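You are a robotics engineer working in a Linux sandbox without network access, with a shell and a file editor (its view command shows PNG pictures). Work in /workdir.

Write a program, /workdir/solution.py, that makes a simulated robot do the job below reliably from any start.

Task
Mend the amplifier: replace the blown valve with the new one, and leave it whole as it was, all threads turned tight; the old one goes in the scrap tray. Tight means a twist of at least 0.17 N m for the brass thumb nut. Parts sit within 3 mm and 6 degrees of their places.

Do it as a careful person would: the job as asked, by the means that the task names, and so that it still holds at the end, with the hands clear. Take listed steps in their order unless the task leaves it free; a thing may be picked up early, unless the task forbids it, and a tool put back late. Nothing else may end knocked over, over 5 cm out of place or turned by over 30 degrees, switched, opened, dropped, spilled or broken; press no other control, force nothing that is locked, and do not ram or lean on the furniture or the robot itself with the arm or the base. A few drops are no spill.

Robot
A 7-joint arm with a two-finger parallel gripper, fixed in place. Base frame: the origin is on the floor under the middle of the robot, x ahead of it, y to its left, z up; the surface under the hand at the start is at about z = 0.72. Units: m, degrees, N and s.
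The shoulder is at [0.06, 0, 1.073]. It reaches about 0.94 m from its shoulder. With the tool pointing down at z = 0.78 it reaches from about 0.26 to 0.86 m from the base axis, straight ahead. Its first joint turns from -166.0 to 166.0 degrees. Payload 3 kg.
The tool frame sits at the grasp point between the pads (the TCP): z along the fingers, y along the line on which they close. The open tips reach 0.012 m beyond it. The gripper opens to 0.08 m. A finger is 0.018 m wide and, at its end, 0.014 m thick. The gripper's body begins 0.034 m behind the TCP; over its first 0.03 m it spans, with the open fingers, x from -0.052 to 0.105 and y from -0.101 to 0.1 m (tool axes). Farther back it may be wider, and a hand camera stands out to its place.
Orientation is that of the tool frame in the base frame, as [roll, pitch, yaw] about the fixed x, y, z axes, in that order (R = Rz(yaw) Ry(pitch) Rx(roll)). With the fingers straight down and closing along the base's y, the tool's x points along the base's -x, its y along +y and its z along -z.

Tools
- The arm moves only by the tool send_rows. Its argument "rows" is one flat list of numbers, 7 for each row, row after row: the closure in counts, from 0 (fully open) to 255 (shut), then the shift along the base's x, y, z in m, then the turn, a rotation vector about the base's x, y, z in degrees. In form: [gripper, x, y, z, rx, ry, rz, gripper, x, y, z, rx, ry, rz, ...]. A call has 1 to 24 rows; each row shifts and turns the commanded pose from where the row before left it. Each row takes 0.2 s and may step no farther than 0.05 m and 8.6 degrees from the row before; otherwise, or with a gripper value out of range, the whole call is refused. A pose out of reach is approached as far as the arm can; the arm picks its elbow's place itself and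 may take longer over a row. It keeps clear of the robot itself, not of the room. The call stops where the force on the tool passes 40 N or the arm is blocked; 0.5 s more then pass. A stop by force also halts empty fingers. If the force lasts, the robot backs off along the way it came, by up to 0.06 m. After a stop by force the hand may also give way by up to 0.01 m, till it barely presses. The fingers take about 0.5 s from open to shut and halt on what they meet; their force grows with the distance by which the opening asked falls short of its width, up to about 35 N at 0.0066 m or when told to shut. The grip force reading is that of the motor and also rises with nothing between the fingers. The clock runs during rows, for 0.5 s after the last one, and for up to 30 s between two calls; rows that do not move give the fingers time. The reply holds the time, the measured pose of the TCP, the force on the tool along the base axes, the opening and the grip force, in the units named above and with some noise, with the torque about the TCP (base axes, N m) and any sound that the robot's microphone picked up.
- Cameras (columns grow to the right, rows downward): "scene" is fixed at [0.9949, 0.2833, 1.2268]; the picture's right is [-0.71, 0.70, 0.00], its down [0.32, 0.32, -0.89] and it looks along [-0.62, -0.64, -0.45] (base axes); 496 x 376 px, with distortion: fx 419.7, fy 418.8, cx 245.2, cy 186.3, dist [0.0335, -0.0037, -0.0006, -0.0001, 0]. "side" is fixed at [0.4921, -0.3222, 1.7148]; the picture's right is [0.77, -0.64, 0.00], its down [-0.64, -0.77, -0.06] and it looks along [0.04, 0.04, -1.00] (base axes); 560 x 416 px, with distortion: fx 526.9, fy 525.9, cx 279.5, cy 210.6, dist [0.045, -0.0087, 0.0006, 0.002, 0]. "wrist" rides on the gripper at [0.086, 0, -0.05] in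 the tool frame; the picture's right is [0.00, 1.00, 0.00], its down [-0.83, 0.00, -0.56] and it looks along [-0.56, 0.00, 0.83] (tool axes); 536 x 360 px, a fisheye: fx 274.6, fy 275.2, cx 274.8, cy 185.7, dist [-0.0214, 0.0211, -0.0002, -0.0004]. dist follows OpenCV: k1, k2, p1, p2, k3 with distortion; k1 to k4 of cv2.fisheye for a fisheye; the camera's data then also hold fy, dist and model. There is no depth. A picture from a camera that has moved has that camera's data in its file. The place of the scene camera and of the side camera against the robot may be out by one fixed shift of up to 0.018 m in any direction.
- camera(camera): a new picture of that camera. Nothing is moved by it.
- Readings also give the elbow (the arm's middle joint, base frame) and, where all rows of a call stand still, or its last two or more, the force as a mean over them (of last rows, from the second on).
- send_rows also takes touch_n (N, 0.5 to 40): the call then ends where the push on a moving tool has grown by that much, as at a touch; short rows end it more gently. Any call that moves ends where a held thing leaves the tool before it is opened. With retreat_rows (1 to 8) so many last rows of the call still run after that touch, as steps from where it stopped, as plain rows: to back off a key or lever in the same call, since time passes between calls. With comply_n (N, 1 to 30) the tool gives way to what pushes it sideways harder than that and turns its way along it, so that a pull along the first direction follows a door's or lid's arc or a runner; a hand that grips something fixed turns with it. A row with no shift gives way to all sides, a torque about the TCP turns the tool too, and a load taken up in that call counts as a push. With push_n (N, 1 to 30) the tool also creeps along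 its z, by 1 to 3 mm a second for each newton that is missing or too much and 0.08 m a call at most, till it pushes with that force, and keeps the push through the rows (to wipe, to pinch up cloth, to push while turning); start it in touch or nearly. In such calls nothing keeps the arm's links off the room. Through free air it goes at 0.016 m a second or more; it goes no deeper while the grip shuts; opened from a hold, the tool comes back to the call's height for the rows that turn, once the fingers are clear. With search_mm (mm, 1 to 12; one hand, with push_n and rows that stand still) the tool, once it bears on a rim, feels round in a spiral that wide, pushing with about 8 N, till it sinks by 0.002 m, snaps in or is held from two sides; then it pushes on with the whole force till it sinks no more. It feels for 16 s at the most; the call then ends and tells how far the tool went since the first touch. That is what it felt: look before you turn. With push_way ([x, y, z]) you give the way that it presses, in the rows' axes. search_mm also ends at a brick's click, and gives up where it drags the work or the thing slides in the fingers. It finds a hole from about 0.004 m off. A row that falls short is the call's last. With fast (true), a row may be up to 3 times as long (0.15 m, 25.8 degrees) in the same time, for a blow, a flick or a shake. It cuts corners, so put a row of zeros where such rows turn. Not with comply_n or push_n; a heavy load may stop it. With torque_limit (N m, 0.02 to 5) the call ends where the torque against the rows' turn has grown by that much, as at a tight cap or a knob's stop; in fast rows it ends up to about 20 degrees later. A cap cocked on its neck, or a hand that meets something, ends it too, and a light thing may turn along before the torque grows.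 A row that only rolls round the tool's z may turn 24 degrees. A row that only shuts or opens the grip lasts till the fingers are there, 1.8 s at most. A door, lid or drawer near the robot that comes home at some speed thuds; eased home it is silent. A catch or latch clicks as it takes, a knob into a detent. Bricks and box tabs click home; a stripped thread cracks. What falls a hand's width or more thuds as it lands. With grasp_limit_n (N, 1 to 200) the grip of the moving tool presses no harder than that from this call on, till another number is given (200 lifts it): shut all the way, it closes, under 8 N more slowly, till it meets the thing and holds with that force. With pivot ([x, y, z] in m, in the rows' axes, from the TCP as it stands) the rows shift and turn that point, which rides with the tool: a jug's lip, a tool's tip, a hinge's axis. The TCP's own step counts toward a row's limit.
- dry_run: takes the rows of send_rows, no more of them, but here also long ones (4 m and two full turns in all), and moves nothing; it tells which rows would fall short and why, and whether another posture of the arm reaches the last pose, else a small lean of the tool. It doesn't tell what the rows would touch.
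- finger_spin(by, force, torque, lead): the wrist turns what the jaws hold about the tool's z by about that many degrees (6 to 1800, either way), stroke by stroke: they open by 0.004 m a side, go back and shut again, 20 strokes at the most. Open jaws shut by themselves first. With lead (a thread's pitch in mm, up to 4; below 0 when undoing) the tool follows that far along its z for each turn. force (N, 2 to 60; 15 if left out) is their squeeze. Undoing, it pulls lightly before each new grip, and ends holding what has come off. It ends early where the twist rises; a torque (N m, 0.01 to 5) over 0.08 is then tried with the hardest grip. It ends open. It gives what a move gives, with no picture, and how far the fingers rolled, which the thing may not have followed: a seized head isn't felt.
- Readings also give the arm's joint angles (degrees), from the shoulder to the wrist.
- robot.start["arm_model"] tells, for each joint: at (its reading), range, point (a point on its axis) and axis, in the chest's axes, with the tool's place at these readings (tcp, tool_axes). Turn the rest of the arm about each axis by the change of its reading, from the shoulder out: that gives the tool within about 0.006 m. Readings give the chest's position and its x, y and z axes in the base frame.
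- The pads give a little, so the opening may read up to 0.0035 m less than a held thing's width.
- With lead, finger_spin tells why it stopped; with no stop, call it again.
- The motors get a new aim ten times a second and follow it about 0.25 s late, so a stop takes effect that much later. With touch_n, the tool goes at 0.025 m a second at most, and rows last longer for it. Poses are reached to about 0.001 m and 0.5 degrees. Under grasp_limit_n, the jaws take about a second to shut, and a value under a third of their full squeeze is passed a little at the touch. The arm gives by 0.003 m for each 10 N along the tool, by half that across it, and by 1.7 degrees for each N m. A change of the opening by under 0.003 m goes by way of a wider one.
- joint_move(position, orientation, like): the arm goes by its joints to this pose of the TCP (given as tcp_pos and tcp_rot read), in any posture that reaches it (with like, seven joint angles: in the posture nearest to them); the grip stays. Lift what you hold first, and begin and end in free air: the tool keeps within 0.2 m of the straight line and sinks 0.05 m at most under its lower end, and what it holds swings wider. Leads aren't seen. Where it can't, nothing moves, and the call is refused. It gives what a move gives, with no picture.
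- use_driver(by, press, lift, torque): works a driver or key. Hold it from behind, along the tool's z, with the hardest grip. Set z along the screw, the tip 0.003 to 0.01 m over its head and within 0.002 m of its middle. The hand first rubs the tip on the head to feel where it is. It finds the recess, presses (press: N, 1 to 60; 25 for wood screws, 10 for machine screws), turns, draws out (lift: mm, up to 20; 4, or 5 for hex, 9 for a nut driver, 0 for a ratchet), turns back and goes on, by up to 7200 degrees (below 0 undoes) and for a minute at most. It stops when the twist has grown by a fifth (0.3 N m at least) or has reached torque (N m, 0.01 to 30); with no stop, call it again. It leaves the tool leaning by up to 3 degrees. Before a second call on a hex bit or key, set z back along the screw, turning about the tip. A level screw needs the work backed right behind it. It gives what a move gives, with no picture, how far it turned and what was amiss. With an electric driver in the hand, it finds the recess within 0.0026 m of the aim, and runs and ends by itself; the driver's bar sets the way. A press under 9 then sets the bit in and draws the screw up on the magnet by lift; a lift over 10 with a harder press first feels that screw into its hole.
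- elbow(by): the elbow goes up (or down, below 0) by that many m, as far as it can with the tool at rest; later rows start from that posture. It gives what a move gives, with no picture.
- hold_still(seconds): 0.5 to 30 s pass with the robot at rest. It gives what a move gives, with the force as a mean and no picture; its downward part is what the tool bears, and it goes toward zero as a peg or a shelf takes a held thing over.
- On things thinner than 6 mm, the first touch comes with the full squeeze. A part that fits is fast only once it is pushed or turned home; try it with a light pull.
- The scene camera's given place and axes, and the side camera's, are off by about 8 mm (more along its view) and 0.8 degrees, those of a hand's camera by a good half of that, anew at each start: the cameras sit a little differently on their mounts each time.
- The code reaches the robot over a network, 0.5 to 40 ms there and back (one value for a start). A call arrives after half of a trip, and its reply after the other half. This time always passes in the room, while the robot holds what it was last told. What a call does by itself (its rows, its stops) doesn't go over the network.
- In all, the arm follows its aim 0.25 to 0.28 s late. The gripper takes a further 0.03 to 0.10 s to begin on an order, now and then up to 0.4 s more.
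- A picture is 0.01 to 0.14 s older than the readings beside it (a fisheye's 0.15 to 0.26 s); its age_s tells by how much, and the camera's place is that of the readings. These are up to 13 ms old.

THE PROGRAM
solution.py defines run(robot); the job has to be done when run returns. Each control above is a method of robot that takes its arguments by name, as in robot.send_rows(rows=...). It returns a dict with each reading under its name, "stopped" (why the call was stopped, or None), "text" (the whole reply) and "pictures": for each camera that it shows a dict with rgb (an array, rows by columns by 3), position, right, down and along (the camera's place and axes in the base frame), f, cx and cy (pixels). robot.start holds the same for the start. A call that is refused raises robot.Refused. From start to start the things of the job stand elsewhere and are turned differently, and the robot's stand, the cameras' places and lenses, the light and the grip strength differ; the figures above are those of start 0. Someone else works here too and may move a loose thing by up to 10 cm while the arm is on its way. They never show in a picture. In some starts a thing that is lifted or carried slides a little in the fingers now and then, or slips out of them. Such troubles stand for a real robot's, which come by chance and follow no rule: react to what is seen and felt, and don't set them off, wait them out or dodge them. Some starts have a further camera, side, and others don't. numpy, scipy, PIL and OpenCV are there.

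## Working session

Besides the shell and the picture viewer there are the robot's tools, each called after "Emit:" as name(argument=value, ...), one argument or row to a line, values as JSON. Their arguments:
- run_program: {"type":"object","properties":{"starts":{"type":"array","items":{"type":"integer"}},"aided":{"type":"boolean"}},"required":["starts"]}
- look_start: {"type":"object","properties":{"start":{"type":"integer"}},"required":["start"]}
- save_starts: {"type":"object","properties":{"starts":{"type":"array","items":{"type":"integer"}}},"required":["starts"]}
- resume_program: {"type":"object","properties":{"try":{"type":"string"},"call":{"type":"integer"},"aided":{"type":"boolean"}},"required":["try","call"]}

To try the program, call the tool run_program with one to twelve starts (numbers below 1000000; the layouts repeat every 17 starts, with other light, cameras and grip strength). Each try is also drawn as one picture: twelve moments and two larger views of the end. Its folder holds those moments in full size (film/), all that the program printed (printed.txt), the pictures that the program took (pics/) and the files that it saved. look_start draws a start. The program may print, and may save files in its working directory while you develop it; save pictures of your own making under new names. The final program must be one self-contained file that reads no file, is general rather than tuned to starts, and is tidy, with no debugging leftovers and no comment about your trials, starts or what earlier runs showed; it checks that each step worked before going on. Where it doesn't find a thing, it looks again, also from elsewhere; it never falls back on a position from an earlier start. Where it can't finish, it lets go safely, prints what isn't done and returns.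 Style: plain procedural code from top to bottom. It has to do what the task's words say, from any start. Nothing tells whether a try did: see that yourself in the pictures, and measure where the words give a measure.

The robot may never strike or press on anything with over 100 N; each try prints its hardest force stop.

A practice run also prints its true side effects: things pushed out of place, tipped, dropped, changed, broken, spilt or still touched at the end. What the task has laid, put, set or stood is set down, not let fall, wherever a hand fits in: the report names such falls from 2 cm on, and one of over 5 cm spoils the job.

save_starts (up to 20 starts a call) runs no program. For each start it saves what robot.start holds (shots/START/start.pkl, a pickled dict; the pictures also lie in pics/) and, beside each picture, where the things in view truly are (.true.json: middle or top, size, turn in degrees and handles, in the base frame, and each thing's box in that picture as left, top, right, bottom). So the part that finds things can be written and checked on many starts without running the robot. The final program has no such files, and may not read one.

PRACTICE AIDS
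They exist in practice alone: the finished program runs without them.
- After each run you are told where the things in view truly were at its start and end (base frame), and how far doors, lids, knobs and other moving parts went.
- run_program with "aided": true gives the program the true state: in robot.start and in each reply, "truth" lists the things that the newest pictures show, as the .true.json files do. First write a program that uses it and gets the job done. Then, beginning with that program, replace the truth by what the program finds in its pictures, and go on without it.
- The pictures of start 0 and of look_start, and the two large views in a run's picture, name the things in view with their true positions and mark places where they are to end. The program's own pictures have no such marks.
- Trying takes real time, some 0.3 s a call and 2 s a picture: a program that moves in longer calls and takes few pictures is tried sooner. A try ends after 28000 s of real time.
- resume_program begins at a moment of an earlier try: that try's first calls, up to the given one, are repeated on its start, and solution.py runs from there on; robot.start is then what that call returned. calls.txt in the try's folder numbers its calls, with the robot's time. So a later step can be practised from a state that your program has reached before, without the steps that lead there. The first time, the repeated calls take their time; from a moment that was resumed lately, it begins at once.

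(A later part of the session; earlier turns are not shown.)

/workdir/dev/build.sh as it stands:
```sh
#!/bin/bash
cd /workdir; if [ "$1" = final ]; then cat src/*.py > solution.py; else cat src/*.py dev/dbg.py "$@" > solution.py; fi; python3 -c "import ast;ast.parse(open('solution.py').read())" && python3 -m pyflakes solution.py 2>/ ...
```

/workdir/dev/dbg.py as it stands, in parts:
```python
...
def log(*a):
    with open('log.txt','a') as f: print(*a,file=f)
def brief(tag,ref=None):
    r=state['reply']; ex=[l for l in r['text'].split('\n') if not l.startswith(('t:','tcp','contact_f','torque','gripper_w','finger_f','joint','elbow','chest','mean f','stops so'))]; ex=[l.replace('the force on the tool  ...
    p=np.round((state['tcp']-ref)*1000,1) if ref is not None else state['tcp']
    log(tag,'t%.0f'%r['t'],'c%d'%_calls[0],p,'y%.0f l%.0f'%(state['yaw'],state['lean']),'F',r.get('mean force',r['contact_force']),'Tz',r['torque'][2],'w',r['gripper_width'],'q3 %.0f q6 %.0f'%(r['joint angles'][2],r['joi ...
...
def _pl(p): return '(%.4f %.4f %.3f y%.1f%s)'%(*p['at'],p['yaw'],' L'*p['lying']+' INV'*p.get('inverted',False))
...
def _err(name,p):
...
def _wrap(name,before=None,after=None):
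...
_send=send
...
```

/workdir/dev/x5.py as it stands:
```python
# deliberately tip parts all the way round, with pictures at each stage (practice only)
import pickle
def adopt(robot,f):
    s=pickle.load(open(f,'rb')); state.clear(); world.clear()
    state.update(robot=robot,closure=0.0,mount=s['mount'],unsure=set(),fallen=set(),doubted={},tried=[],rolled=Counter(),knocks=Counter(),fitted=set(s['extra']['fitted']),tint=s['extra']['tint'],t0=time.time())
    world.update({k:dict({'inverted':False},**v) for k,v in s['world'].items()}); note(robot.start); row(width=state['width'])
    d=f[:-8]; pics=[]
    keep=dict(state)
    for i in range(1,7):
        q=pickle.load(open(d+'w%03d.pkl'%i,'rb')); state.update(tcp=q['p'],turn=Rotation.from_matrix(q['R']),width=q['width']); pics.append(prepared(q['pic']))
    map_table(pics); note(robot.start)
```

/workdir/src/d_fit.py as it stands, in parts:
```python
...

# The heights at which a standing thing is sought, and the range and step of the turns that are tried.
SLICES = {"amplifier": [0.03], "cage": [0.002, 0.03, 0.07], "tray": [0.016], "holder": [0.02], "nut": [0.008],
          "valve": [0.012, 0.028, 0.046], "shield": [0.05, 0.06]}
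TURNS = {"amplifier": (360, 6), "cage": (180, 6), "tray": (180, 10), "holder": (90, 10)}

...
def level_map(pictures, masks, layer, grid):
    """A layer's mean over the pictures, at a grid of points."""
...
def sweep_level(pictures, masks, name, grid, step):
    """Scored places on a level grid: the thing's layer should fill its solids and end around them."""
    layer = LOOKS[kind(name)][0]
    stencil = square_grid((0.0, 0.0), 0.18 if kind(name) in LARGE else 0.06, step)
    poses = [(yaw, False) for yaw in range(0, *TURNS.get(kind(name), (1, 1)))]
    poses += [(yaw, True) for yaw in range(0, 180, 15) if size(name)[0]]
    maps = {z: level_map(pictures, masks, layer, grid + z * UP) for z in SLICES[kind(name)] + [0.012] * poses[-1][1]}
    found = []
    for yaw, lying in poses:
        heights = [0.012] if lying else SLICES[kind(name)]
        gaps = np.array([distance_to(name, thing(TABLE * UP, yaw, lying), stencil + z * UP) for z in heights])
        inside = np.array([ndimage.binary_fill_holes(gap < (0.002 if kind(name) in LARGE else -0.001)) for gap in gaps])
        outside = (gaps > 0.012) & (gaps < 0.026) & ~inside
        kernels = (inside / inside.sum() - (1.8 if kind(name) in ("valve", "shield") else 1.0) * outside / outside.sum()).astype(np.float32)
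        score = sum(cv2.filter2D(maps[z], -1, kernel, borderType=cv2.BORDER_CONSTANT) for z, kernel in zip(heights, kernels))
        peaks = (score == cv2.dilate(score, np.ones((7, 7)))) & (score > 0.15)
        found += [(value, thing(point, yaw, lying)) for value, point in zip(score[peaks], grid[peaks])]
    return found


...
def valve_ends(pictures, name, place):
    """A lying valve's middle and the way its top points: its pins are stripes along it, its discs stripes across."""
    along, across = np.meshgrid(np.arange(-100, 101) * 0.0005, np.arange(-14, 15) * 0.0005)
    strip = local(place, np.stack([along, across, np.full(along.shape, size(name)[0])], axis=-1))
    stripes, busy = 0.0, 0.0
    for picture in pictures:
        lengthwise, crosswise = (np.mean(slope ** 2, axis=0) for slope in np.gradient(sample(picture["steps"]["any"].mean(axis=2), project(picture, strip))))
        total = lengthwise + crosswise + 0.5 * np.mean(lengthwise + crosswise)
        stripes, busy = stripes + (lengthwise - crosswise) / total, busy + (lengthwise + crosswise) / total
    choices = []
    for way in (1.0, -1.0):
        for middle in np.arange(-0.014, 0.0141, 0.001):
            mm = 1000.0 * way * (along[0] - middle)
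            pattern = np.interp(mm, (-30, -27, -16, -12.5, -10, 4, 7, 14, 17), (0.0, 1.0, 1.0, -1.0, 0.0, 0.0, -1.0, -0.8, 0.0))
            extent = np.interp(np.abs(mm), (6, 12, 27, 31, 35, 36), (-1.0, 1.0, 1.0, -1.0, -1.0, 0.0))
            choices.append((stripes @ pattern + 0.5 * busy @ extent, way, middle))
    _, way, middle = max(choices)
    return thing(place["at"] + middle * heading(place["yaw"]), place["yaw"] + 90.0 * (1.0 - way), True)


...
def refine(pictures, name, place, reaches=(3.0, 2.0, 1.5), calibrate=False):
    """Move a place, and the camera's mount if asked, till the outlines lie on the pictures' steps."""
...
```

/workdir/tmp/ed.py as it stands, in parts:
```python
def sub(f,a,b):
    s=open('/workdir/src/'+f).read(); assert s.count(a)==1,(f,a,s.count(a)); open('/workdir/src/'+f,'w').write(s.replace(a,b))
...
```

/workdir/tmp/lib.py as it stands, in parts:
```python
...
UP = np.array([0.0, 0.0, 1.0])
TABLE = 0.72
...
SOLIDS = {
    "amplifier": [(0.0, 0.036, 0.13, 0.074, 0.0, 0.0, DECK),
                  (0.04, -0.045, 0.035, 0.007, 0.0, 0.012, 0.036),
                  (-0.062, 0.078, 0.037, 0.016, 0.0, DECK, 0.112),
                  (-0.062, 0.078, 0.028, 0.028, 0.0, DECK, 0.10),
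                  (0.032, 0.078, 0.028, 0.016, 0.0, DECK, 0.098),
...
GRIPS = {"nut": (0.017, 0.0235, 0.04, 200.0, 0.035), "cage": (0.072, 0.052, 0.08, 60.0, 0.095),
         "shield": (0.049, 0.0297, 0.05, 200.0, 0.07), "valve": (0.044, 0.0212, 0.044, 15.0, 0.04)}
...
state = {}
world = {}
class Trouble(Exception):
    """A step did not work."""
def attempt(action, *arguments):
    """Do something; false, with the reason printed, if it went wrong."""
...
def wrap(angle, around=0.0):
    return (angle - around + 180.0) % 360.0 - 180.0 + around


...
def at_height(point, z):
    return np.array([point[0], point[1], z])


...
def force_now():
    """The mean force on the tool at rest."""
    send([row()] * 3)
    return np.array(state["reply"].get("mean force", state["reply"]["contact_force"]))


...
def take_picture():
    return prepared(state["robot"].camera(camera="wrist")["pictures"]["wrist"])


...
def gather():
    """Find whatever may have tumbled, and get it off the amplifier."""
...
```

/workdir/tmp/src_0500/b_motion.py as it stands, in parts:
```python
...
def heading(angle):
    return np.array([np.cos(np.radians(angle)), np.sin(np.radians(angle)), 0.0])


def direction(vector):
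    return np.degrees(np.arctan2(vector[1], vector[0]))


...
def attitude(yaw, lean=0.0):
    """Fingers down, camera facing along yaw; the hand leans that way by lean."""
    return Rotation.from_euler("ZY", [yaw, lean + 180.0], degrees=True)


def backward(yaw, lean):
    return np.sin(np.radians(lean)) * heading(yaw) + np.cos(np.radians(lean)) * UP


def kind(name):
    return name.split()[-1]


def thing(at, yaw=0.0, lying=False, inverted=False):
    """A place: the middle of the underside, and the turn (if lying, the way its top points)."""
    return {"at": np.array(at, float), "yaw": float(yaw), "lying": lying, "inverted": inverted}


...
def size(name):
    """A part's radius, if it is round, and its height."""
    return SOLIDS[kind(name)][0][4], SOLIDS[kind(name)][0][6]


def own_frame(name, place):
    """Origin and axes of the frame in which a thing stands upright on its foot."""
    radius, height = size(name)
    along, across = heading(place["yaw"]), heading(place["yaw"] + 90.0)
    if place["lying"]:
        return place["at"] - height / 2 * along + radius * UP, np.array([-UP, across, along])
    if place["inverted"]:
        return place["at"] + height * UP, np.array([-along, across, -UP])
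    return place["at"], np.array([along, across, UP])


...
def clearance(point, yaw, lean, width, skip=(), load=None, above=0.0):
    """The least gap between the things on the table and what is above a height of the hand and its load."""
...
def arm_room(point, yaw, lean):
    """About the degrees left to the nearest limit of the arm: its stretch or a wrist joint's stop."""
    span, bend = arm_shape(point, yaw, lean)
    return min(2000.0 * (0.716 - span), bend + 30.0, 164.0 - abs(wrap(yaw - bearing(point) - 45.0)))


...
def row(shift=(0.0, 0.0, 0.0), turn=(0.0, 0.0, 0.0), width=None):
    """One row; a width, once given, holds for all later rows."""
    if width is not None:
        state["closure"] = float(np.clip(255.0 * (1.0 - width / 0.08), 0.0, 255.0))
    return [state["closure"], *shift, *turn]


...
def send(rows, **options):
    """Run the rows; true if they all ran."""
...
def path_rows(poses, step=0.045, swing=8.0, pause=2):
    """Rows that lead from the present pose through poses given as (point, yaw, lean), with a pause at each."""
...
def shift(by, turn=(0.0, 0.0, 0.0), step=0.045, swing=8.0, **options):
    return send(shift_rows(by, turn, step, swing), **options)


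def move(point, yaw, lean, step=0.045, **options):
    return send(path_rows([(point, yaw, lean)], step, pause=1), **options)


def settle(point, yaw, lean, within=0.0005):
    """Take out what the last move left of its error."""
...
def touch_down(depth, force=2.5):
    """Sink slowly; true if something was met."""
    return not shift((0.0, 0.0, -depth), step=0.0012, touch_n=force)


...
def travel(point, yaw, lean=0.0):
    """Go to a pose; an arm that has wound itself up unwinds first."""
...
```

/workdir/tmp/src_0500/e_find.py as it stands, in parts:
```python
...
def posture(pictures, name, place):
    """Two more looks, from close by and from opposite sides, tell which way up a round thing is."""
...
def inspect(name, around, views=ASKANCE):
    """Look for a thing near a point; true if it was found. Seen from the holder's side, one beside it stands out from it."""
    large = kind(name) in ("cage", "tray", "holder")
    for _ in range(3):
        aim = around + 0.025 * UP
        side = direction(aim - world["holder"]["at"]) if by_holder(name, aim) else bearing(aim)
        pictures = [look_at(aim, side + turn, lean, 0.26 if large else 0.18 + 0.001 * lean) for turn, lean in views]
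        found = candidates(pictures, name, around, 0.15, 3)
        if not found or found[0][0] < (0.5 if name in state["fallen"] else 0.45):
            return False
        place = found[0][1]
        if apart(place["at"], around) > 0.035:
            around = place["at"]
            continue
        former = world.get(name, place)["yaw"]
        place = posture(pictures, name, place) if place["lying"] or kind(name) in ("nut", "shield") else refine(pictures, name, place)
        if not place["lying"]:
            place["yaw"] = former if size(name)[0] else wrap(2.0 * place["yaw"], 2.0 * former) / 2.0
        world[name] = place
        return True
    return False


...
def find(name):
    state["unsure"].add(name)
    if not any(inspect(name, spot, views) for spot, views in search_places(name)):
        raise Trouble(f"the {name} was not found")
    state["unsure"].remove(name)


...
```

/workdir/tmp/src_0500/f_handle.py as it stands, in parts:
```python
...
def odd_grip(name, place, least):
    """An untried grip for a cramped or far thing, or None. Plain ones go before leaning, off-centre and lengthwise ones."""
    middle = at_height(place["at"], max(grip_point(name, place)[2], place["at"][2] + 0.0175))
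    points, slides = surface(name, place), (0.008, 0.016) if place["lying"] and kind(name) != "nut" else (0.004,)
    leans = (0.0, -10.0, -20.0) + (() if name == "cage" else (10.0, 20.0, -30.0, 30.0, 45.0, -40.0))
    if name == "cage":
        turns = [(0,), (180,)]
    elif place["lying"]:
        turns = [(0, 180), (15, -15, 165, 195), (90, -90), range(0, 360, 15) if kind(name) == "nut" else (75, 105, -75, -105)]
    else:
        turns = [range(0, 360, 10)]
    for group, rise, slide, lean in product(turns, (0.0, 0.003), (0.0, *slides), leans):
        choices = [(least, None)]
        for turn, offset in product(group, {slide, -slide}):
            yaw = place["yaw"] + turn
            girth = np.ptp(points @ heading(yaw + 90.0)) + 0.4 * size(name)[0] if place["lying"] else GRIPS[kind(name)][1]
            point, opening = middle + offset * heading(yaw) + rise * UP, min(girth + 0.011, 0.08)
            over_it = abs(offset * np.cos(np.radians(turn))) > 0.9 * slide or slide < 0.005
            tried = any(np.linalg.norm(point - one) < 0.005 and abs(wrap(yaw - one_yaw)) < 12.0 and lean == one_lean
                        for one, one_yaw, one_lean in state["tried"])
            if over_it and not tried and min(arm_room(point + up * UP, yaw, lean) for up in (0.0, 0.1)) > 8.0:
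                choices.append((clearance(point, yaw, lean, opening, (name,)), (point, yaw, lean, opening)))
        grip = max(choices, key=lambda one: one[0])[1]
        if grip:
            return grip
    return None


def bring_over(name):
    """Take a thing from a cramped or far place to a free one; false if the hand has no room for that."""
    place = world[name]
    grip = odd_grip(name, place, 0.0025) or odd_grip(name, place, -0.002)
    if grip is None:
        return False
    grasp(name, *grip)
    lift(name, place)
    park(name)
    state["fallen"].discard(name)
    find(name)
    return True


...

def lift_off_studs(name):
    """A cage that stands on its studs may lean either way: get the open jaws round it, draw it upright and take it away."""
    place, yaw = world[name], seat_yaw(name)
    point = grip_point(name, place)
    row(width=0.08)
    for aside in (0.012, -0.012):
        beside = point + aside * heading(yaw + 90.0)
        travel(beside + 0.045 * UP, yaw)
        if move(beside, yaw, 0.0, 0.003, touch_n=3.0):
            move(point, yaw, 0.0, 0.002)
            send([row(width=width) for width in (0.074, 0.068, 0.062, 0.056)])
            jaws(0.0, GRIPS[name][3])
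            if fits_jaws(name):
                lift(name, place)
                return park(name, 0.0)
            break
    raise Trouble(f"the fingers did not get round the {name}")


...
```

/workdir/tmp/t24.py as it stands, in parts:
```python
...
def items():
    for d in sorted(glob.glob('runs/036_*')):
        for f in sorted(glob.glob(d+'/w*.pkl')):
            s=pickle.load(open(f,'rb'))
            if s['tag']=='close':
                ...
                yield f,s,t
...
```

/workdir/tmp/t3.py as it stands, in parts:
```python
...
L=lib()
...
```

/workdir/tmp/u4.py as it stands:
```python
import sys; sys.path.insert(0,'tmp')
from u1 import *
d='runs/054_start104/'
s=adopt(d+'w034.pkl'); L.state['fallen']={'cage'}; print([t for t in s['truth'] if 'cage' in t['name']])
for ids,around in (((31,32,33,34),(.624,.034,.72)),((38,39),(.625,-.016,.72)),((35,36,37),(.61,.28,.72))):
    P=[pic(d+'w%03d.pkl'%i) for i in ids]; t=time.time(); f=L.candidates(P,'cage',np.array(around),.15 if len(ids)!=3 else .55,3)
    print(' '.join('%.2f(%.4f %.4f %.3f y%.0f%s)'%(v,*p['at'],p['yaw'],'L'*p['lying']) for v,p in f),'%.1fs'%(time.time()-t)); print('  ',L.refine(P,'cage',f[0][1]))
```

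```bash
cd /workdir; python3 - <<'E'
import sys; sys.path.insert(0,'tmp')
from ed import *
sub('b_motion.py','''    radius, height = size(name)
    along, across = heading(place["yaw"]), heading(place["yaw"] + 90.0)
    if place["lying"]:
        return place["at"] - height / 2 * along + radius * UP, np.array([-UP, across, along])
''','''    _, _, _, half_y, radius, _, height = SOLIDS[kind(name)][0]
    along, across = heading(place["yaw"]), heading(place["yaw"] + 90.0)
    if place["lying"]:
        return place["at"] - height / 2 * along + (half_y + radius) * UP, np.array([across, UP, along])
''')
sub('d_fit.py','''    poses += [(yaw, True) for yaw in range(0, 180, 15) if size(name)[0]]
    maps = {z: level_map(pictures, masks, layer, grid + z * UP) for z in SLICES[kind(name)] + [0.012] * poses[-1][1]}
    found = []
    for yaw, lying in poses:
        heights = [0.012] if lying else SLICES[kind(name)]
''','''    poses += [(yaw, True) for yaw in range(0, 180, 15) if kind(name) in LYING_SLICES]
    maps = {z: level_map(pictures, masks, layer, grid + z * UP) for z in SLICES[kind(name)] + LYING_SLICES.get(kind(name), [])}
    found = []
    for yaw, lying in poses:
        heights = (LYING_SLICES if lying else SLICES)[kind(name)]
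''')
sub('d_fit.py','''# The heights at which a standing thing is sought, and''','''# The heights at which a standing and a lying thing are sought, and''')
sub('d_fit.py','''TURNS = {''','''LYING_SLICES = {"cage": [0.012, 0.04], "nut": [0.012], "valve": [0.012], "shield": [0.012]}
TURNS = {''')
sub('d_fit.py','''    choices = []
    for height, turn in product(heights, turns):
''','''    if place["lying"] and name == "cage":
        turns = [turn + flip for turn in range(-9, 10, 3) for flip in (0.0, 180.0)]
    choices = []
    for height, turn in product(heights, turns):
''')
sub('e_find.py','''        place = posture(pictures, name, place) if place["lying"] or kind(name) in ("nut", "shield") else refine(pictures, name, place)
''','''        unclear = kind(name) in ("nut", "shield") or (kind(name) == "valve" and place["lying"])
        place = posture(pictures, name, place) if unclear else refine(pictures, name, place)
''')
sub('f_handle.py','''def lift_off_studs(name):''','''def roll_up(name):
    """Stand up a cage that lies on its side: the fingertips press on the edge of its open end and draw it over."""
    place, across = world[name], GRIPS[name][1]
    out = -heading(place["yaw"])
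    hinge = place["at"] + size(name)[1] / 2 * out
    for yaw, share in ((place["yaw"] + 180.0, 0.55), (place["yaw"], -0.45)):
        arc = []
        for tipped in np.arange(0.0, 71.0, 2.5):
            edge = hinge + (across - 0.002) * backward(direction(out), tipped - 5.0) * (0.94, 0.94, 1.0)
            arc.append((edge - attitude(yaw, share * tipped).apply((np.sign(share) * 0.009, 0.0, 0.0123)), yaw, share * tipped))
        away = (arc[-1][0] + 0.025 * out + 0.01 * UP, *arc[-1][1:])
        if all(arm_room(*pose) > 5.0 and clearance(*pose, 0.08, (name,)) > 0.0 for pose in arc[::4] + [away]):
            break
    else:
        raise Trouble(f"there is no room to stand the {name} up")
    row(width=0.08)
    travel(arc[0][0] + 0.03 * UP, yaw)
    settle(arc[0][0] + 0.03 * UP, yaw, 0.0)
    state["unsure"].add(name)
    if not touch_down(0.036) or abs(state["tcp"][2] - arc[0][0][2]) > 0.007:
        raise Trouble(f"the fingers missed the edge of the {name}")
    if not (send(path_rows(arc, pause=0)) and move(*away, 0.003) and shift(0.06 * UP + 0.02 * out, step=0.01)):
        raise Trouble(f"the hand was stopped at the {name}")
    world[name] = thing(hinge + across / 2 * out, place["yaw"] + 90.0)
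    find(name)


def lift_off_studs(name):''')
sub('f_handle.py','''        place = world[name]
        upright = not (place["lying"] or place["inverted"])
''','''        place = world[name]
        if name == "cage" and place["lying"]:
            roll_up(name)
            continue
        upright = not (place["lying"] or place["inverted"])
''')
sub('f_handle.py','''        turns = [(0,), (180,)]
''','''        turns = [] if place["lying"] else [(0,), (180,)]
''')
E
dev/build.sh; python3 tmp/u4.py; python3 tmp/reg.py cage > tmp/reg_cage2.txt; grep -c ' L' tmp/reg_cage2.txt; awk -F'|' '{split($2,a," "); printf "%.2f ", a[1]-a[2]}' tmp/reg_cage2.txt
```

```text
[{'name': 'valve cage', 'centre': [0.628, -0.037, 0.746], 'size': [0.24, 0.052, 0.088], 'yaw': -177.0, 'tilt': 90, 'foot_top_z': [0.72, 0.772]}]
0.91(0.6285 -0.0365 0.720 y273L) 0.37(0.6045 -0.0530 0.720 y192L) 0.32(0.6450 -0.0470 0.720 y174L) 0.28(0.6225 -0.0170 0.720 y3) 0.23(0.6210 -0.0275 0.720 y156) 0.16(0.6255 -0.0485 0.720 y6) 1.5s
   {'at': array([ 0.62795934, -0.03630847,  0.72      ]), 'yaw': np.float64(272.7859873140911), 'lying': True, 'inverted': False}
0.71(0.6340 -0.0355 0.720 y273L) 0.31(0.6220 -0.0370 0.720 y165) 0.31(0.6340 -0.0325 0.720 y36L) 0.31(0.6520 -0.0430 0.720 y24L) 0.25(0.6265 -0.0115 0.720 y3) 0.17(0.6415 -0.0310 0.720 y141) 0.9s
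   {'at': array([ 0.62752507, -0.03652972,  0.72      ]), 'yaw': np.float64(272.79475604504063), 'lying': True, 'inverted': False}
0.41(0.6250 -0.0155 0.720 y180) 0.37(0.6310 -0.0155 0.720 y0) 0.34(0.6835 -0.0410 0.720 y342L) 0.28(0.6430 -0.0335 0.720 y36L) 0.25(0.6070 -0.0410 0.720 y45L) 0.22(0.6130 -0.0365 0.720 y162) 2.2s
   {'at': array([ 0.62686702, -0.01635644,  0.72      ]), 'yaw': np.float64(180.49068909780905), 'lying': False, 'inverted': False}
0
0.36 0.50 0.58 0.30 0.33 0.52 0.48 0.35 0.25 0.50 0.52 0.37 0.46 0.43 0.51 0.54 0.47 0.48 0.46 0.45 0.43 0.39 0.47 0.28 0.43 0.44 0.50 0.52 0.50 0.53 0.44 0.44 0.35 0.51 0.34 0.48 0.36 0.57 0.39 0.35 0.40 0.45 0.44 0.43 0.47 0.52 
```

```bash
cd /workdir; sed -i 's/tried=\[\],rolled/tried=[],catches=2,rolled/' dev/x5.py; cat >> dev/dbg.py <<'E'
_wrap('roll_up',lambda n: log('== roll_up',_pl(world[n]),_err(n,world[n])))
_send2=send
def send(rows,**k):
    r=_send2(rows,**k)
    if _stack and _stack[-1].startswith('roll_up'): brief('    r%d'%len(rows))
    return r
E
cat > dev/x12.py <<'E'
def run(robot):
    adopt(robot,'/workdir/runs/054_start104/w031.pkl'); state['unsure'].add('cage'); state['fallen'].add('cage')
    gather(); attempt(roll_up,'cage')
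E
dev/build.sh dev/x5.py dev/x12.py
```

```text
(no output)
```

Emit:
resume_program(
  try="054_start104",
  call=306,
  aided=true,
)

```text
start 104: the program ran to its end; ended at 519 s after 26 calls; force stops 0; side effects: none; picture: runs/055_start104/film.png
truly, at the start (base frame, m): practice amplifier middle [0.643, 0.285, 0.775], turned -87.0 degrees; valve cage middle [0.614, 0.284, 0.812], turned -87.0 degrees; tall output valve middle [0.614, 0.28, 0.807], turned -87.0 degrees; tall output valve middle [0.616, 0.24, 0.807], turned -87.0 degrees; new valve middle [0.512, 0.535, 0.748], turned -131.0 degrees; valve shield middle [0.611, 0.328, 0.799], turned -87.0 degrees; brass thumb nut middle [0.607, 0.389, 0.777], turned -87.0 degrees; brass thumb nut middle [0.62, 0.178, 0.777], turned -87.0 degrees; blown valve middle [0.611, 0.328, 0.797], turned -87.0 degrees; scrap tray top [0.856, 0.124, 0.724], turned -31.0 degrees
truly, at the end (base frame, m): practice amplifier middle [0.643, 0.285, 0.775], turned -86.0 degrees; valve cage middle [0.628, -0.037, 0.746], turned -177.0 degrees; tall output valve middle [0.614, 0.279, 0.807], turned -86.0 degrees; tall output valve middle [0.616, 0.24, 0.807], turned -86.0 degrees; new valve middle [0.61, 0.327, 0.797], turned 171.0 degrees; valve shield middle [0.611, 0.327, 0.799], turned -86.0 degrees; brass thumb nut middle [0.484, 0.274, 0.727], turned 21.0 degrees; brass thumb nut middle [0.505, 0.134, 0.727], turned 10.0 degrees; blown valve middle [0.838, 0.121, 0.752], turned 9.0 degrees; scrap tray top [0.856, 0.124, 0.724], turned -31.0 degrees; scrap tray middle [0.856, 0.124, 0.734], turned -31.0 degrees
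Trouble: there is no room to stand the cage up.
```

```bash
cd /workdir; cut -c1-200 runs/055_start104/log.txt; cat > tmp/u5.py <<'E'
import sys; sys.path.insert(0,'tmp')
from u1 import *
s=adopt('runs/054_start104/w034.pkl'); place=L.world['cage']=L.thing((.628,-.0365,.72),273,True)
out=-L.heading(273); hinge=place['at']+.044*out
for yaw,share in ((93,.55),(273,-.45)):
    for t in range(0,71,10):
        edge=hinge+.05*L.backward(L.direction(out),t-5)*(.94,.94,1)
        pose=(edge-L.attitude(yaw,share*t).apply((np.sign(share)*.009,0,.0123)),yaw,share*t)
        keep=dict(L.world); g={}
        for n in keep:
            if n!='cage': g[n]=round(1000*L.clearance(*pose,.08,[k for k in keep if k!=n]))
        print(yaw,t,pose[0].round(3),round(L.arm_room(*pose)),round(1000*L.clearance(*pose,.08,list(keep))),min(g.items(),key=lambda a:a[1]))
E
python3 tmp/u5.py
```

```text
== find cage t477 c0 real 0
  cand cage w003 0.91(0.6289 -0.0366 0.720 y273.0 L) 0.31(0.6454 -0.0471 0.720 y174.0 L) 0.31(0.6094 -0.0531 0.720 y354.0 L)
  cand cage w007 0.98(0.6289 -0.0366 0.720 y273.0 L) 0.31(0.6529 -0.0216 0.720 y174.0 L) 0.30(0.6064 -0.0306 0.720 y6.0 L)
  inspect cage True (0.6277 -0.0369 0.720 y272.8 L) e -0.3 0.1 tz 0.746 tilt 90 ty -177.0
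== roll_up (0.6277 -0.0369 0.720 y272.8 L) e -0.3 0.1 tz 0.746 tilt 90 ty -177.0
!! roll_up:cage: there is no room to stand the cage up t519 c18 [ 0.6142 -0.0374  0.9203] y181 l25 F [-0.01, -0.33, 0.28] Tz -0.02 w 0.0349 q3 -2 q6 4 
93 0 [0.625 0.012 0.782] 56 99 ('amplifier', 99)
93 10 [0.625 0.022 0.781] 56 96 ('amplifier', 93)
93 20 [0.624 0.031 0.779] 56 92 ('amplifier', 78)
93 30 [0.624 0.039 0.775] 57 83 ('amplifier', 63)
93 40 [0.624 0.047 0.769] 58 71 ('amplifier', 48)
93 50 [0.623 0.054 0.762] 60 58 ('amplifier', 34)
93 60 [0.623 0.06  0.754] 63 44 ('amplifier', 20)
93 70 [0.623 0.065 0.745] 66 28 ('amplifier', 6)
273 0 [0.625 0.012 0.782] 31 99 ('amplifier', 72)
273 10 [0.625 0.021 0.781] 30 97 ('amplifier', 58)
273 20 [0.624 0.03  0.779] 29 86 ('amplifier', 44)
273 30 [0.624 0.039 0.775] 28 74 ('amplifier', 27)
273 40 [0.624 0.047 0.77 ] 27 61 ('amplifier', 12)
273 50 [0.623 0.054 0.763] 27 46 ('amplifier', -2)
273 60 [0.623 0.059 0.756] 26 30 ('amplifier', -13)
273 70 [0.623 0.064 0.747] 26 13 ('amplifier', -23)
```

```bash
cd /workdir; python3 - <<'E'
import sys; sys.path.insert(0,'tmp')
from ed import *
sub('f_handle.py','((place["yaw"] + 180.0, 0.55), (place["yaw"], -0.45))','((place["yaw"] + 180.0, 0.5), (place["yaw"], -0.35))')
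sub('f_handle.py','''        away = (arc[-1][0] + 0.025 * out + 0.01 * UP, *arc[-1][1:])
''','''        away = (arc[-1][0] + 0.015 * out + 0.02 * UP, *arc[-1][1:])
''')
sub('f_handle.py','shift(0.06 * UP + 0.02 * out, step=0.01)','shift(0.07 * UP, step=0.008)')
E
cat > dev/x12.py <<'E'
_pr=path_rows
def run(robot):
    adopt(robot,'/workdir/runs/054_start104/w031.pkl')
    world['cage']=thing((0.6277,-0.0369,0.720),272.8,True); attempt(roll_up,'cage')
E
dev/build.sh dev/x5.py dev/x12.py
```

```text
(no output)
```

Emit:
resume_program(
  try="054_start104",
  call=306,
  aided=true,
)

```text
start 104: the program ran to its end; ended at 520 s after 22 calls; force stops 0; side effects: none; picture: runs/056_start104/film.png
truly, at the start (base frame, m): practice amplifier middle [0.643, 0.285, 0.775], turned -87.0 degrees; valve cage middle [0.614, 0.284, 0.812], turned -87.0 degrees; tall output valve middle [0.614, 0.28, 0.807], turned -87.0 degrees; tall output valve middle [0.616, 0.24, 0.807], turned -87.0 degrees; new valve middle [0.512, 0.535, 0.748], turned -131.0 degrees; valve shield middle [0.611, 0.328, 0.799], turned -87.0 degrees; brass thumb nut middle [0.607, 0.389, 0.777], turned -87.0 degrees; brass thumb nut middle [0.62, 0.178, 0.777], turned -87.0 degrees; blown valve middle [0.611, 0.328, 0.797], turned -87.0 degrees; scrap tray top [0.856, 0.124, 0.724], turned -31.0 degrees
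truly, at the end (base frame, m): practice amplifier middle [0.643, 0.285, 0.775], turned -86.0 degrees; valve cage middle [0.627, -0.04, 0.746], turned -177.0 degrees; tall output valve middle [0.614, 0.279, 0.807], turned -86.0 degrees; tall output valve middle [0.616, 0.24, 0.807], turned -86.0 degrees; new valve middle [0.61, 0.327, 0.797], turned 171.0 degrees; valve shield middle [0.611, 0.327, 0.799], turned -86.0 degrees; brass thumb nut middle [0.484, 0.274, 0.727], turned 21.0 degrees; brass thumb nut middle [0.505, 0.134, 0.727], turned 10.0 degrees; blown valve middle [0.838, 0.121, 0.752], turned 9.0 degrees; scrap tray top [0.856, 0.124, 0.724], turned -31.0 degrees; scrap tray middle [0.856, 0.124, 0.734], turned -31.0 degrees
```

```bash
cd /workdir; cut -c1-200 runs/056_start104/log.txt; ls runs/056_start104/film
```

```text
== roll_up (0.6277 -0.0369 0.720 y272.8 L) 
    r29 t494 c5 [0.622  0.0636 0.7459] y93 l35 F [0.6, -0.9, 0.3] Tz 0.04 w 0.0798 q3 -44 q6 34 
    r10 t497 c6 [0.6221 0.0788 0.7653] y93 l35 F [0.5, 0.2, -0.5] Tz 0.01 w 0.0798 q3 -46 q6 37 
    r9 t499 c7 [0.6217 0.0788 0.8353] y93 l35 F [0.2, 0.0, 0.4] Tz 0.04 w 0.0798 q3 -52 q6 42 
== find cage t499 c7 real 11
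  cand cage w001 0.82(0.6273 -0.0390 0.720 y273.0 L) 0.40(0.6108 -0.0600 0.720 y186.0 L) 0.30(0.6513 -0.0450 0.720 y21.0 L)
  cand cage w003 0.83(0.6303 -0.0390 0.720 y273.0 L) 0.33(0.6258 -0.0210 0.720 y3.0) 0.33(0.6483 -0.0420 0.720 y24.0 L)
  inspect cage True (0.6268 -0.0393 0.720 y272.5 L) e -0.2 0.7 tz 0.746 tilt 90 ty -177.0
00_476s.png
01_476s.png
02_476s.png
03_504s.png
04_504s.png
05_504s.png
06_504s.png
07_504s.png
08_504s.png
09_520s.png
10_520s.png
11_520s.png
```

```bash
cd /workdir; cat > dev/x12.py <<'E'
def tilt():
    take_picture(); t=[t for t in state['truth'] or [] if t['name']=='valve cage']
    return (t[0].get('tilt',0),t[0]['centre']) if t else None
def trial(robot,inset,press,squash,share,last=70):
    name='cage'; place=world[name]; out=-heading(place['yaw']); hinge=place['at']+.044*out; yaw=place['yaw']+(180 if share>0 else 0)
    arc=[]
    for tipped in np.arange(0.0,last+1,2.5):
        edge=hinge+(.052-press)*backward(direction(out),tipped-inset)*(squash,squash,1.0)
        arc.append((edge-attitude(yaw,share*tipped).apply((np.sign(share)*0.009,0.0,0.0123)),yaw,share*tipped))
    row(width=.08); travel(arc[0][0]+.03*UP,yaw); settle(arc[0][0]+.03*UP,yaw,0.0)
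    log(touch_down(.036)); brief('touch',arc[0][0])
    rows=path_rows(arc,pause=0)
    for i in range(1,len(rows)+1,4):
        _send(rows[max(0,i-4):i]+[row()]*2); r=state['reply']; F=np.array(r.get('mean force',r['contact_force']))
        log('a%.0f'%(2.5*(i-1)),'dev',((state['tcp']-arc[i-1][0])*1000).round(1),'Fout %.1f Fz %.1f'%(F@out,F[2]),tilt())
    move(arc[-1][0]+.015*out+.02*UP,*arc[-1][1:],.003); shift(.07*UP,step=.008); log('end',tilt())
def run(robot):
    adopt(robot,'/workdir/runs/054_start104/w031.pkl')
    world['cage']=thing((0.6277,-0.0369,0.720),272.8,True); trial(robot,5,.002,.94,.5)
E
dev/build.sh dev/x5.py dev/x12.py
```

```text
(no output)
```

Emit:
resume_program(
  try="054_start104",
  call=306,
  aided=true,
)

```text
start 104: the program ran to its end; ended at 506 s after 22 calls; force stops 0; side effects: none; picture: runs/057_start104/film.png
truly, at the start (base frame, m): practice amplifier middle [0.643, 0.285, 0.775], turned -87.0 degrees; valve cage middle [0.614, 0.284, 0.812], turned -87.0 degrees; tall output valve middle [0.614, 0.28, 0.807], turned -87.0 degrees; tall output valve middle [0.616, 0.24, 0.807], turned -87.0 degrees; new valve middle [0.512, 0.535, 0.748], turned -131.0 degrees; valve shield middle [0.611, 0.328, 0.799], turned -87.0 degrees; brass thumb nut middle [0.607, 0.389, 0.777], turned -87.0 degrees; brass thumb nut middle [0.62, 0.178, 0.777], turned -87.0 degrees; blown valve middle [0.611, 0.328, 0.797], turned -87.0 degrees; scrap tray top [0.856, 0.124, 0.724], turned -31.0 degrees
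truly, at the end (base frame, m): practice amplifier middle [0.643, 0.285, 0.775], turned -86.0 degrees; valve cage middle [0.627, -0.04, 0.746], turned -177.0 degrees; tall output valve middle [0.614, 0.279, 0.807], turned -86.0 degrees; tall output valve middle [0.616, 0.24, 0.807], turned -86.0 degrees; new valve middle [0.61, 0.327, 0.797], turned 171.0 degrees; valve shield middle [0.611, 0.327, 0.799], turned -86.0 degrees; brass thumb nut middle [0.484, 0.274, 0.727], turned 21.0 degrees; brass thumb nut middle [0.505, 0.134, 0.727], turned 10.0 degrees; blown valve middle [0.838, 0.121, 0.752], turned 9.0 degrees; scrap tray top [0.856, 0.124, 0.724], turned -31.0 degrees; scrap tray middle [0.856, 0.124, 0.734], turned -31.0 degrees; boom microphone middle [0.919, 0.325, 1.007], turned 135.0 degrees; spare valve holder middle [0.426, 0.438, 0.733], turned -16.0 degrees
```

```bash
cd /workdir; cut -c1-200 runs/057_start104/log.txt
```

```text
True
touch t487 c3 [0.5 0.4 2.3] y93 l0 F [0.2, -0.5, -0.8] Tz 0.01 w 0.0798 q3 -21 q6 29 ['row 24: touch']
a0 dev [0.5 0.2 2.2] Fout 0.9 Fz 4.0 (90, [0.628, -0.037, 0.746])
a10 dev [ 0.3 -0.7  2.2] Fout -1.1 Fz 6.2 (85, [0.628, -0.034, 0.75])
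a20 dev [0.4 0.5 2.3] Fout 0.0 Fz 6.8 (76, [0.627, -0.028, 0.756])
a30 dev [0.6 1.9 2.1] Fout 2.0 Fz 6.3 (66, [0.627, -0.022, 0.762])
a40 dev [-0.   1.4  0.7] Fout 1.7 Fz 3.3 (52, [0.626, -0.015, 0.767])
a50 dev [-0.3 -0.4 -0.7] Fout -0.2 Fz 0.3 (90, [0.627, -0.04, 0.746])
a60 dev [-0.2  0.1 -0.2] Fout -0.3 Fz 0.5 (90, [0.627, -0.04, 0.746])
a70 dev [-0.2 -0.3 -0.5] Fout -0.0 Fz 0.1 (90, [0.627, -0.04, 0.746])
end (90, [0.627, -0.04, 0.746])
```

```bash
cd /workdir; python3 - <<'E'
s=open('dev/x12.py').read()
s=s[:s.index('def run(robot)')]
s=s.replace("log(touch_down(.036)); brief('touch',arc[0][0])","touch_down(.036); msg='trial %s: '%((inset,press,squash,share),)")
s=s.replace("log('a%.0f'%(2.5*(i-1)),'dev',((state['tcp']-arc[i-1][0])*1000).round(1),'Fout %.1f Fz %.1f'%(F@out,F[2]),tilt())","msg+=' a%.0f:%s(%.0f,%.0f)'%(2.5*(i-1),90-(tilt() or [0])[0],F@out,F[2])")
s=s.replace("log('end',tilt())","log(msg,'end',tilt())")
s+='''
def reset():
    t=tilt(); c=np.array(t[1]); out=-heading(world['cage']['yaw'])
    if t[0]<20:
        p=at_height(c+.045*out,TABLE+.09); yaw=direction(out)+180
        move(at_height(state['tcp'],.9),yaw,0.); move(p+.08*UP,yaw,0.); move(p,yaw,0.,.01); shift(-.06*out,step=.003); shift(.06*UP); t=tilt()
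    ty=[t for t in state['truth'] if t['name']=='valve cage'][0]['yaw']
    world['cage']=thing(at_height(t[1],TABLE),wrap(2*(ty+90),2*world['cage']['yaw'])/2,True); log('   reset',t)
def run(robot):
    adopt(robot,'/workdir/runs/054_start104/w031.pkl')
    world['cage']=thing((0.6277,-0.0369,0.720),272.8,True)
    for a in ((10,.003,.85,.5),(14,.003,.85,.5),(10,.003,.75,.5),(12,.003,.85,-.35),(8,.002,.85,-.35)):
        trial(robot,*a); reset()
'''
open('dev/x12.py','w').write(s)
E
dev/build.sh dev/x5.py dev/x12.py
```

```text
(no output)
```

Emit:
resume_program(
  try="054_start104",
  call=306,
  aided=true,
)

```text
start 104: the program ran to its end; ended at 636 s after 126 calls; force stops 0; side effects: none; picture: runs/058_start104/film.png
truly, at the start (base frame, m): practice amplifier middle [0.643, 0.285, 0.775], turned -87.0 degrees; valve cage middle [0.614, 0.284, 0.812], turned -87.0 degrees; tall output valve middle [0.614, 0.28, 0.807], turned -87.0 degrees; tall output valve middle [0.616, 0.24, 0.807], turned -87.0 degrees; new valve middle [0.512, 0.535, 0.748], turned -131.0 degrees; valve shield middle [0.611, 0.328, 0.799], turned -87.0 degrees; brass thumb nut middle [0.607, 0.389, 0.777], turned -87.0 degrees; brass thumb nut middle [0.62, 0.178, 0.777], turned -87.0 degrees; blown valve middle [0.611, 0.328, 0.797], turned -87.0 degrees; scrap tray top [0.856, 0.124, 0.724], turned -31.0 degrees
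truly, at the end (base frame, m): practice amplifier middle [0.643, 0.285, 0.775], turned -86.0 degrees; valve cage middle [0.627, -0.076, 0.746], turned -177.0 degrees; tall output valve middle [0.614, 0.279, 0.807], turned -86.0 degrees; tall output valve middle [0.616, 0.24, 0.807], turned -86.0 degrees; new valve middle [0.61, 0.327, 0.797], turned 171.0 degrees; valve shield middle [0.611, 0.327, 0.799], turned -86.0 degrees; brass thumb nut middle [0.484, 0.274, 0.727], turned 21.0 degrees; brass thumb nut middle [0.505, 0.134, 0.727], turned 10.0 degrees; blown valve middle [0.838, 0.121, 0.752], turned 9.0 degrees; scrap tray top [0.856, 0.124, 0.724], turned -31.0 degrees; scrap tray middle [0.856, 0.124, 0.734], turned -31.0 degrees; boom microphone middle [0.919, 0.325, 1.007], turned 135.0 degrees
```

```bash
cd /workdir; cut -c1-260 runs/058_start104/log.txt
```

```text
trial (10, 0.003, 0.85, 0.5):  a0:0(0,7) a10:2(-1,9) a20:10(-1,8) a30:19(2,11) a40:34(4,10) a50:0(-0,-0) a60:0(0,0) a70:0(0,-0) end (90, [0.628, -0.044, 0.746])
   reset (90, [0.628, -0.044, 0.746])
trial (14, 0.003, 0.85, 0.5):  a0:0(-1,9) a10:7(-2,10) a20:15(-1,9) a30:23(1,8) a40:32(3,9) a50:0(-0,0) a60:0(0,0) a70:0(1,-0) end (90, [0.628, -0.05, 0.746])
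   reset (90, [0.628, -0.05, 0.746])
trial (10, 0.003, 0.75, 0.5):  a0:0(-0,8) a10:4(-2,7) a20:11(-1,8) a30:19(1,10) a40:29(4,11) a50:0(-0,1) a60:0(-0,0) a70:0(0,0) end (90, [0.628, -0.06, 0.746])
   reset (90, [0.628, -0.06, 0.746])
trial (12, 0.003, 0.85, -0.35):  a0:0(1,9) a10:0(-1,6) a20:7(-1,9) a30:16(1,11) a40:26(4,12) a50:0(-0,-0) a60:0(0,-0) a70:0(-1,1) end (90, [0.628, -0.068, 0.746])
   reset (90, [0.628, -0.068, 0.746])
trial (8, 0.002, 0.85, -0.35):  a0:0(1,6) a10:5(-2,7) a20:14(-0,6) a30:23(2,9) a40:32(3,8) a50:0(-0,-0) a60:0(0,-0) a70:0(-0,0) end (90, [0.627, -0.076, 0.746])
   reset (90, [0.627, -0.076, 0.746])
```

```bash
cd /workdir; python3 - <<'E'
s=open('dev/x12.py').read()
s=s[:s.index('def trial')]+s[s.index('def reset'):s.index('def run(robot)')]
s+='''
def trial(inset,press,squash,share,free=30):
    name='cage'; place=world[name]; out=-heading(place['yaw']); hinge=place['at']+.044*out; yaw=place['yaw']+(180 if share>0 else 0)
    corner=np.array((np.sign(share)*0.009,0.0,0.0123))
    def pose(t):
        r=np.hypot(.052,inset)-press*np.clip(1.5-t/20,0.2,1); ang=t-np.degrees(np.arctan2(inset,.052))
        e=hinge+r*backward(direction(out),ang)
        if t>free: e=e-out*squash*(r*np.sin(np.radians(ang))-r*np.sin(np.radians(ang-t+free)))
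        return e-attitude(yaw,share*t).apply(corner),yaw,share*t
    p0=pose(0)[0]+press*UP
    row(width=.08); travel(p0+.03*UP,yaw); settle(p0+.03*UP,yaw,0.0); touch_down(.036); F=force_now(); dz=state['tcp'][2]-p0[2]
    log('trial',inset,press,squash,share,'dz %.1f F %.1f'%(1000*dz,F[2]))
    shift(.004*UP); settle(p0+(dz+.003)*UP,yaw,0.0,.0003)
    ts=[0,5,10,15,20,25,30,35,40,45,50,55,60,65,70]; prev=0; msg=''
    for k,t in enumerate(ts):
        if k==0: rows=[row((-.003-press)*UP)]
        else:
            a,b=pose(prev),pose(t); rows=[row((b[0]-a[0])/2,(attitude(*b[1:])*attitude(*a[1:]).inv()).as_rotvec(degrees=True)/2)]*2
        prev=t; _send(rows+[row()]*2); r=state['reply']; F=np.array(r.get('mean force',r['contact_force']))
        if t in (5,15): continue
        T=tilt(); th=90-T[0]; c=np.array(T[1]); zax=-out*np.cos(np.radians(th))+UP*np.sin(np.radians(th)); yax=out*np.sin(np.radians(th))+UP*np.cos(np.radians(th))
        tip=state['tcp']+state['turn'].apply(corner)-c; piv=c-.044*zax-.026*yax
        msg+=' | %d:%d F%.0f,%.0f a%.0f n%.0f p%.0f'%(t,th,F@out,F[2],1000*(tip@zax+.044),1000*(tip@yax-.026),1000*((piv-hinge)@out))
        if t>20 and (th==0 or th>70): break
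    shift(.015*out+.02*UP,step=.003); shift(.07*UP,step=.008); log(msg,'end',tilt()[0])
def run(robot):
    adopt(robot,'/workdir/runs/054_start104/w031.pkl')
    world['cage']=thing((0.6277,-0.0369,0.720),272.8,True)
    for a in ((.012,.002,.5,.5),(.018,.003,.5,.5),(.012,.002,1.,.5),(.018,.003,1.,-.35)):
        trial(*a); reset()
'''
open('dev/x12.py','w').write(s)
E
dev/build.sh dev/x5.py dev/x12.py
```

```text
(no output)
```

Emit:
resume_program(
  try="054_start104",
  call=306,
  aided=true,
)

```text
start 104: the program ran to its end; ended at 602 s after 105 calls; force stops 0; side effects: none; picture: runs/059_start104/film.png
truly, at the start (base frame, m): practice amplifier middle [0.643, 0.285, 0.775], turned -87.0 degrees; valve cage middle [0.614, 0.284, 0.812], turned -87.0 degrees; tall output valve middle [0.614, 0.28, 0.807], turned -87.0 degrees; tall output valve middle [0.616, 0.24, 0.807], turned -87.0 degrees; new valve middle [0.512, 0.535, 0.748], turned -131.0 degrees; valve shield middle [0.611, 0.328, 0.799], turned -87.0 degrees; brass thumb nut middle [0.607, 0.389, 0.777], turned -87.0 degrees; brass thumb nut middle [0.62, 0.178, 0.777], turned -87.0 degrees; blown valve middle [0.611, 0.328, 0.797], turned -87.0 degrees; scrap tray top [0.856, 0.124, 0.724], turned -31.0 degrees
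truly, at the end (base frame, m): practice amplifier middle [0.643, 0.285, 0.775], turned -86.0 degrees; valve cage middle [0.621, -0.016, 0.746], turned 175.0 degrees; tall output valve middle [0.614, 0.279, 0.807], turned -86.0 degrees; tall output valve middle [0.616, 0.24, 0.807], turned -86.0 degrees; new valve middle [0.61, 0.327, 0.797], turned 171.0 degrees; valve shield middle [0.611, 0.327, 0.799], turned -86.0 degrees; brass thumb nut middle [0.484, 0.274, 0.727], turned 21.0 degrees; brass thumb nut middle [0.505, 0.134, 0.727], turned 10.0 degrees; blown valve middle [0.838, 0.121, 0.752], turned 9.0 degrees; scrap tray top [0.856, 0.124, 0.724], turned -31.0 degrees; scrap tray middle [0.856, 0.124, 0.734], turned -31.0 degrees; boom microphone middle [0.919, 0.325, 1.007], turned 135.0 degrees
```

```bash
cd /workdir; cut -c1-460 runs/059_start104/log.txt
```

```text
  force [-0.08  0.16  0.2 ]
trial 0.012 0.002 0.5 0.5 dz -0.3 F 0.2
 | 0:0 F0,4 a11 n0 p-0 | 10:0 F-1,4 a7 n1 p4 | 20:0 F0,0 a-2 n0 p5 | 25:0 F-0,0 a-6 n0 p5 end 90
   reset (90, [0.625, -0.032, 0.746])
  force [-0.15  0.02  0.16]
trial 0.018 0.003 0.5 0.5 dz -0.1 F 0.2
 | 0:0 F-0,7 a17 n-0 p0 | 10:0 F-0,3 a12 n1 p3 | 20:0 F-0,0 a3 n2 p3 | 25:0 F0,-0 a-2 n3 p3 end 90
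   reset (90, [0.626, -0.029, 0.746])
  force [-0.25  0.08  0.23]
trial 0.012 0.002 1.0 0.5 dz 0.2 F 0.2
 | 0:0 F-0,4 a11 n0 p0 | 10:0 F-1,3 a6 n0 p4 | 20:0 F0,-0 a-3 n1 p4 | 25:0 F0,-0 a-7 n-0 p4 end 90
   reset (90, [0.625, -0.025, 0.746])
  force [-0.38 -0.05 -0.12]
trial 0.018 0.003 1.0 -0.35 dz -0.2 F -0.1
 | 0:0 F-0,10 a16 n0 p0 | 10:3 F-1,5 a14 n0 p4 | 20:0 F-0,1 a7 n1 p9 | 25:0 F0,0 a3 n2 p9 end 90
   reset (90, [0.621, -0.016, 0.746])
```

```bash
cd /workdir; python3 - <<'E'
s=open('dev/x12.py').read()
s=s[:s.index('def trial')]
s+='''
def trial(inset,forces,squash,share,free=30):
    name='cage'; place=world[name]; out=-heading(place['yaw']); hinge=place['at']+.044*out; yaw=place['yaw']+(180 if share>0 else 0)
    corner=np.array((np.sign(share)*0.009,0.0,0.0123))
    def pose(t):
        r=np.hypot(.052,inset); ang=t-np.degrees(np.arctan2(inset,.052))
        e=hinge+r*backward(direction(out),ang)
        if t>free: e=e-out*squash*(r*np.sin(np.radians(ang))-r*np.sin(np.radians(ang-t+free)))
        return e-attitude(yaw,share*t).apply(corner),yaw,share*t
    p0=pose(0)[0]
    row(width=.08); travel(p0+.03*UP,yaw); settle(p0+.03*UP,yaw,0.0); touch_down(.036)
    log('trial',inset,forces,squash,share)
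    prev=0; msg=''
    for t in [0,10,20,28,34,40,46,52,58,66,74]:
        tt=np.linspace(prev,t,6); rows=[row(pose(b)[0]-pose(a)[0],(attitude(*pose(b)[1:])*attitude(*pose(a)[1:]).inv()).as_rotvec(degrees=True)) for a,b in zip(tt,tt[1:])]
        prev=t; _send(rows,push_n=float(np.interp(t,(10,20,34,46),forces)),push_way=[0,0,-1]); r=state['reply']; F=np.array(r.get('mean force',r['contact_force']))
        if t==0: continue
        T=tilt(); th=90-T[0]; c=np.array(T[1]); zax=-out*np.cos(np.radians(th))+UP*np.sin(np.radians(th)); yax=out*np.sin(np.radians(th))+UP*np.cos(np.radians(th))
        tip=state['tcp']+state['turn'].apply(corner)-c; piv=c-.044*zax-.026*yax
        msg+=' | %d:%d F%.0f,%.0f a%.0f p%.0f'%(t,th,F@out,F[2],1000*(tip@zax+.044),1000*((piv-hinge)@out))
        if t>20 and (th==0 or th>70): break
    shift(.015*out+.02*UP,step=.003); shift(.07*UP,step=.008); log(msg,'end',tilt()[0])
def run(robot):
    adopt(robot,'/workdir/runs/054_start104/w031.pkl')
    world['cage']=thing((0.6277,-0.0369,0.720),272.8,True)
    for a in ((.010,(14,10,5,2.5),.5,.5),(.014,(18,12,6,3),.5,.5),(.010,(14,10,5,2.5),1.,.5,25),(.014,(18,12,6,3),1.,-.35)):
        trial(*a); reset()
'''
open('dev/x12.py','w').write(s)
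E
dev/build.sh dev/x5.py dev/x12.py
```

```text
(no output)
```

Emit:
resume_program(
  try="054_start104",
  call=306,
  aided=true,
)

```text
start 104: the program ran to its end; ended at 594 s after 96 calls; force stops 0; side effects: none; picture: runs/060_start104/film.png
truly, at the start (base frame, m): practice amplifier middle [0.643, 0.285, 0.775], turned -87.0 degrees; valve cage middle [0.614, 0.284, 0.812], turned -87.0 degrees; tall output valve middle [0.614, 0.28, 0.807], turned -87.0 degrees; tall output valve middle [0.616, 0.24, 0.807], turned -87.0 degrees; new valve middle [0.512, 0.535, 0.748], turned -131.0 degrees; valve shield middle [0.611, 0.328, 0.799], turned -87.0 degrees; brass thumb nut middle [0.607, 0.389, 0.777], turned -87.0 degrees; brass thumb nut middle [0.62, 0.178, 0.777], turned -87.0 degrees; blown valve middle [0.611, 0.328, 0.797], turned -87.0 degrees; scrap tray top [0.856, 0.124, 0.724], turned -31.0 degrees
truly, at the end (base frame, m): practice amplifier middle [0.643, 0.285, 0.775], turned -86.0 degrees; valve cage middle [0.629, -0.001, 0.746], turned -177.0 degrees; tall output valve middle [0.614, 0.279, 0.807], turned -86.0 degrees; tall output valve middle [0.616, 0.24, 0.807], turned -86.0 degrees; new valve middle [0.61, 0.327, 0.797], turned 171.0 degrees; valve shield middle [0.611, 0.327, 0.799], turned -86.0 degrees; brass thumb nut middle [0.484, 0.274, 0.727], turned 21.0 degrees; brass thumb nut middle [0.505, 0.134, 0.727], turned 10.0 degrees; blown valve middle [0.838, 0.121, 0.752], turned 9.0 degrees; scrap tray top [0.856, 0.124, 0.724], turned -31.0 degrees; scrap tray middle [0.856, 0.124, 0.734], turned -31.0 degrees; boom microphone middle [0.919, 0.325, 1.007], turned 135.0 degrees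; spare valve holder middle [0.426, 0.438, 0.733], turned -16.0 degrees
```

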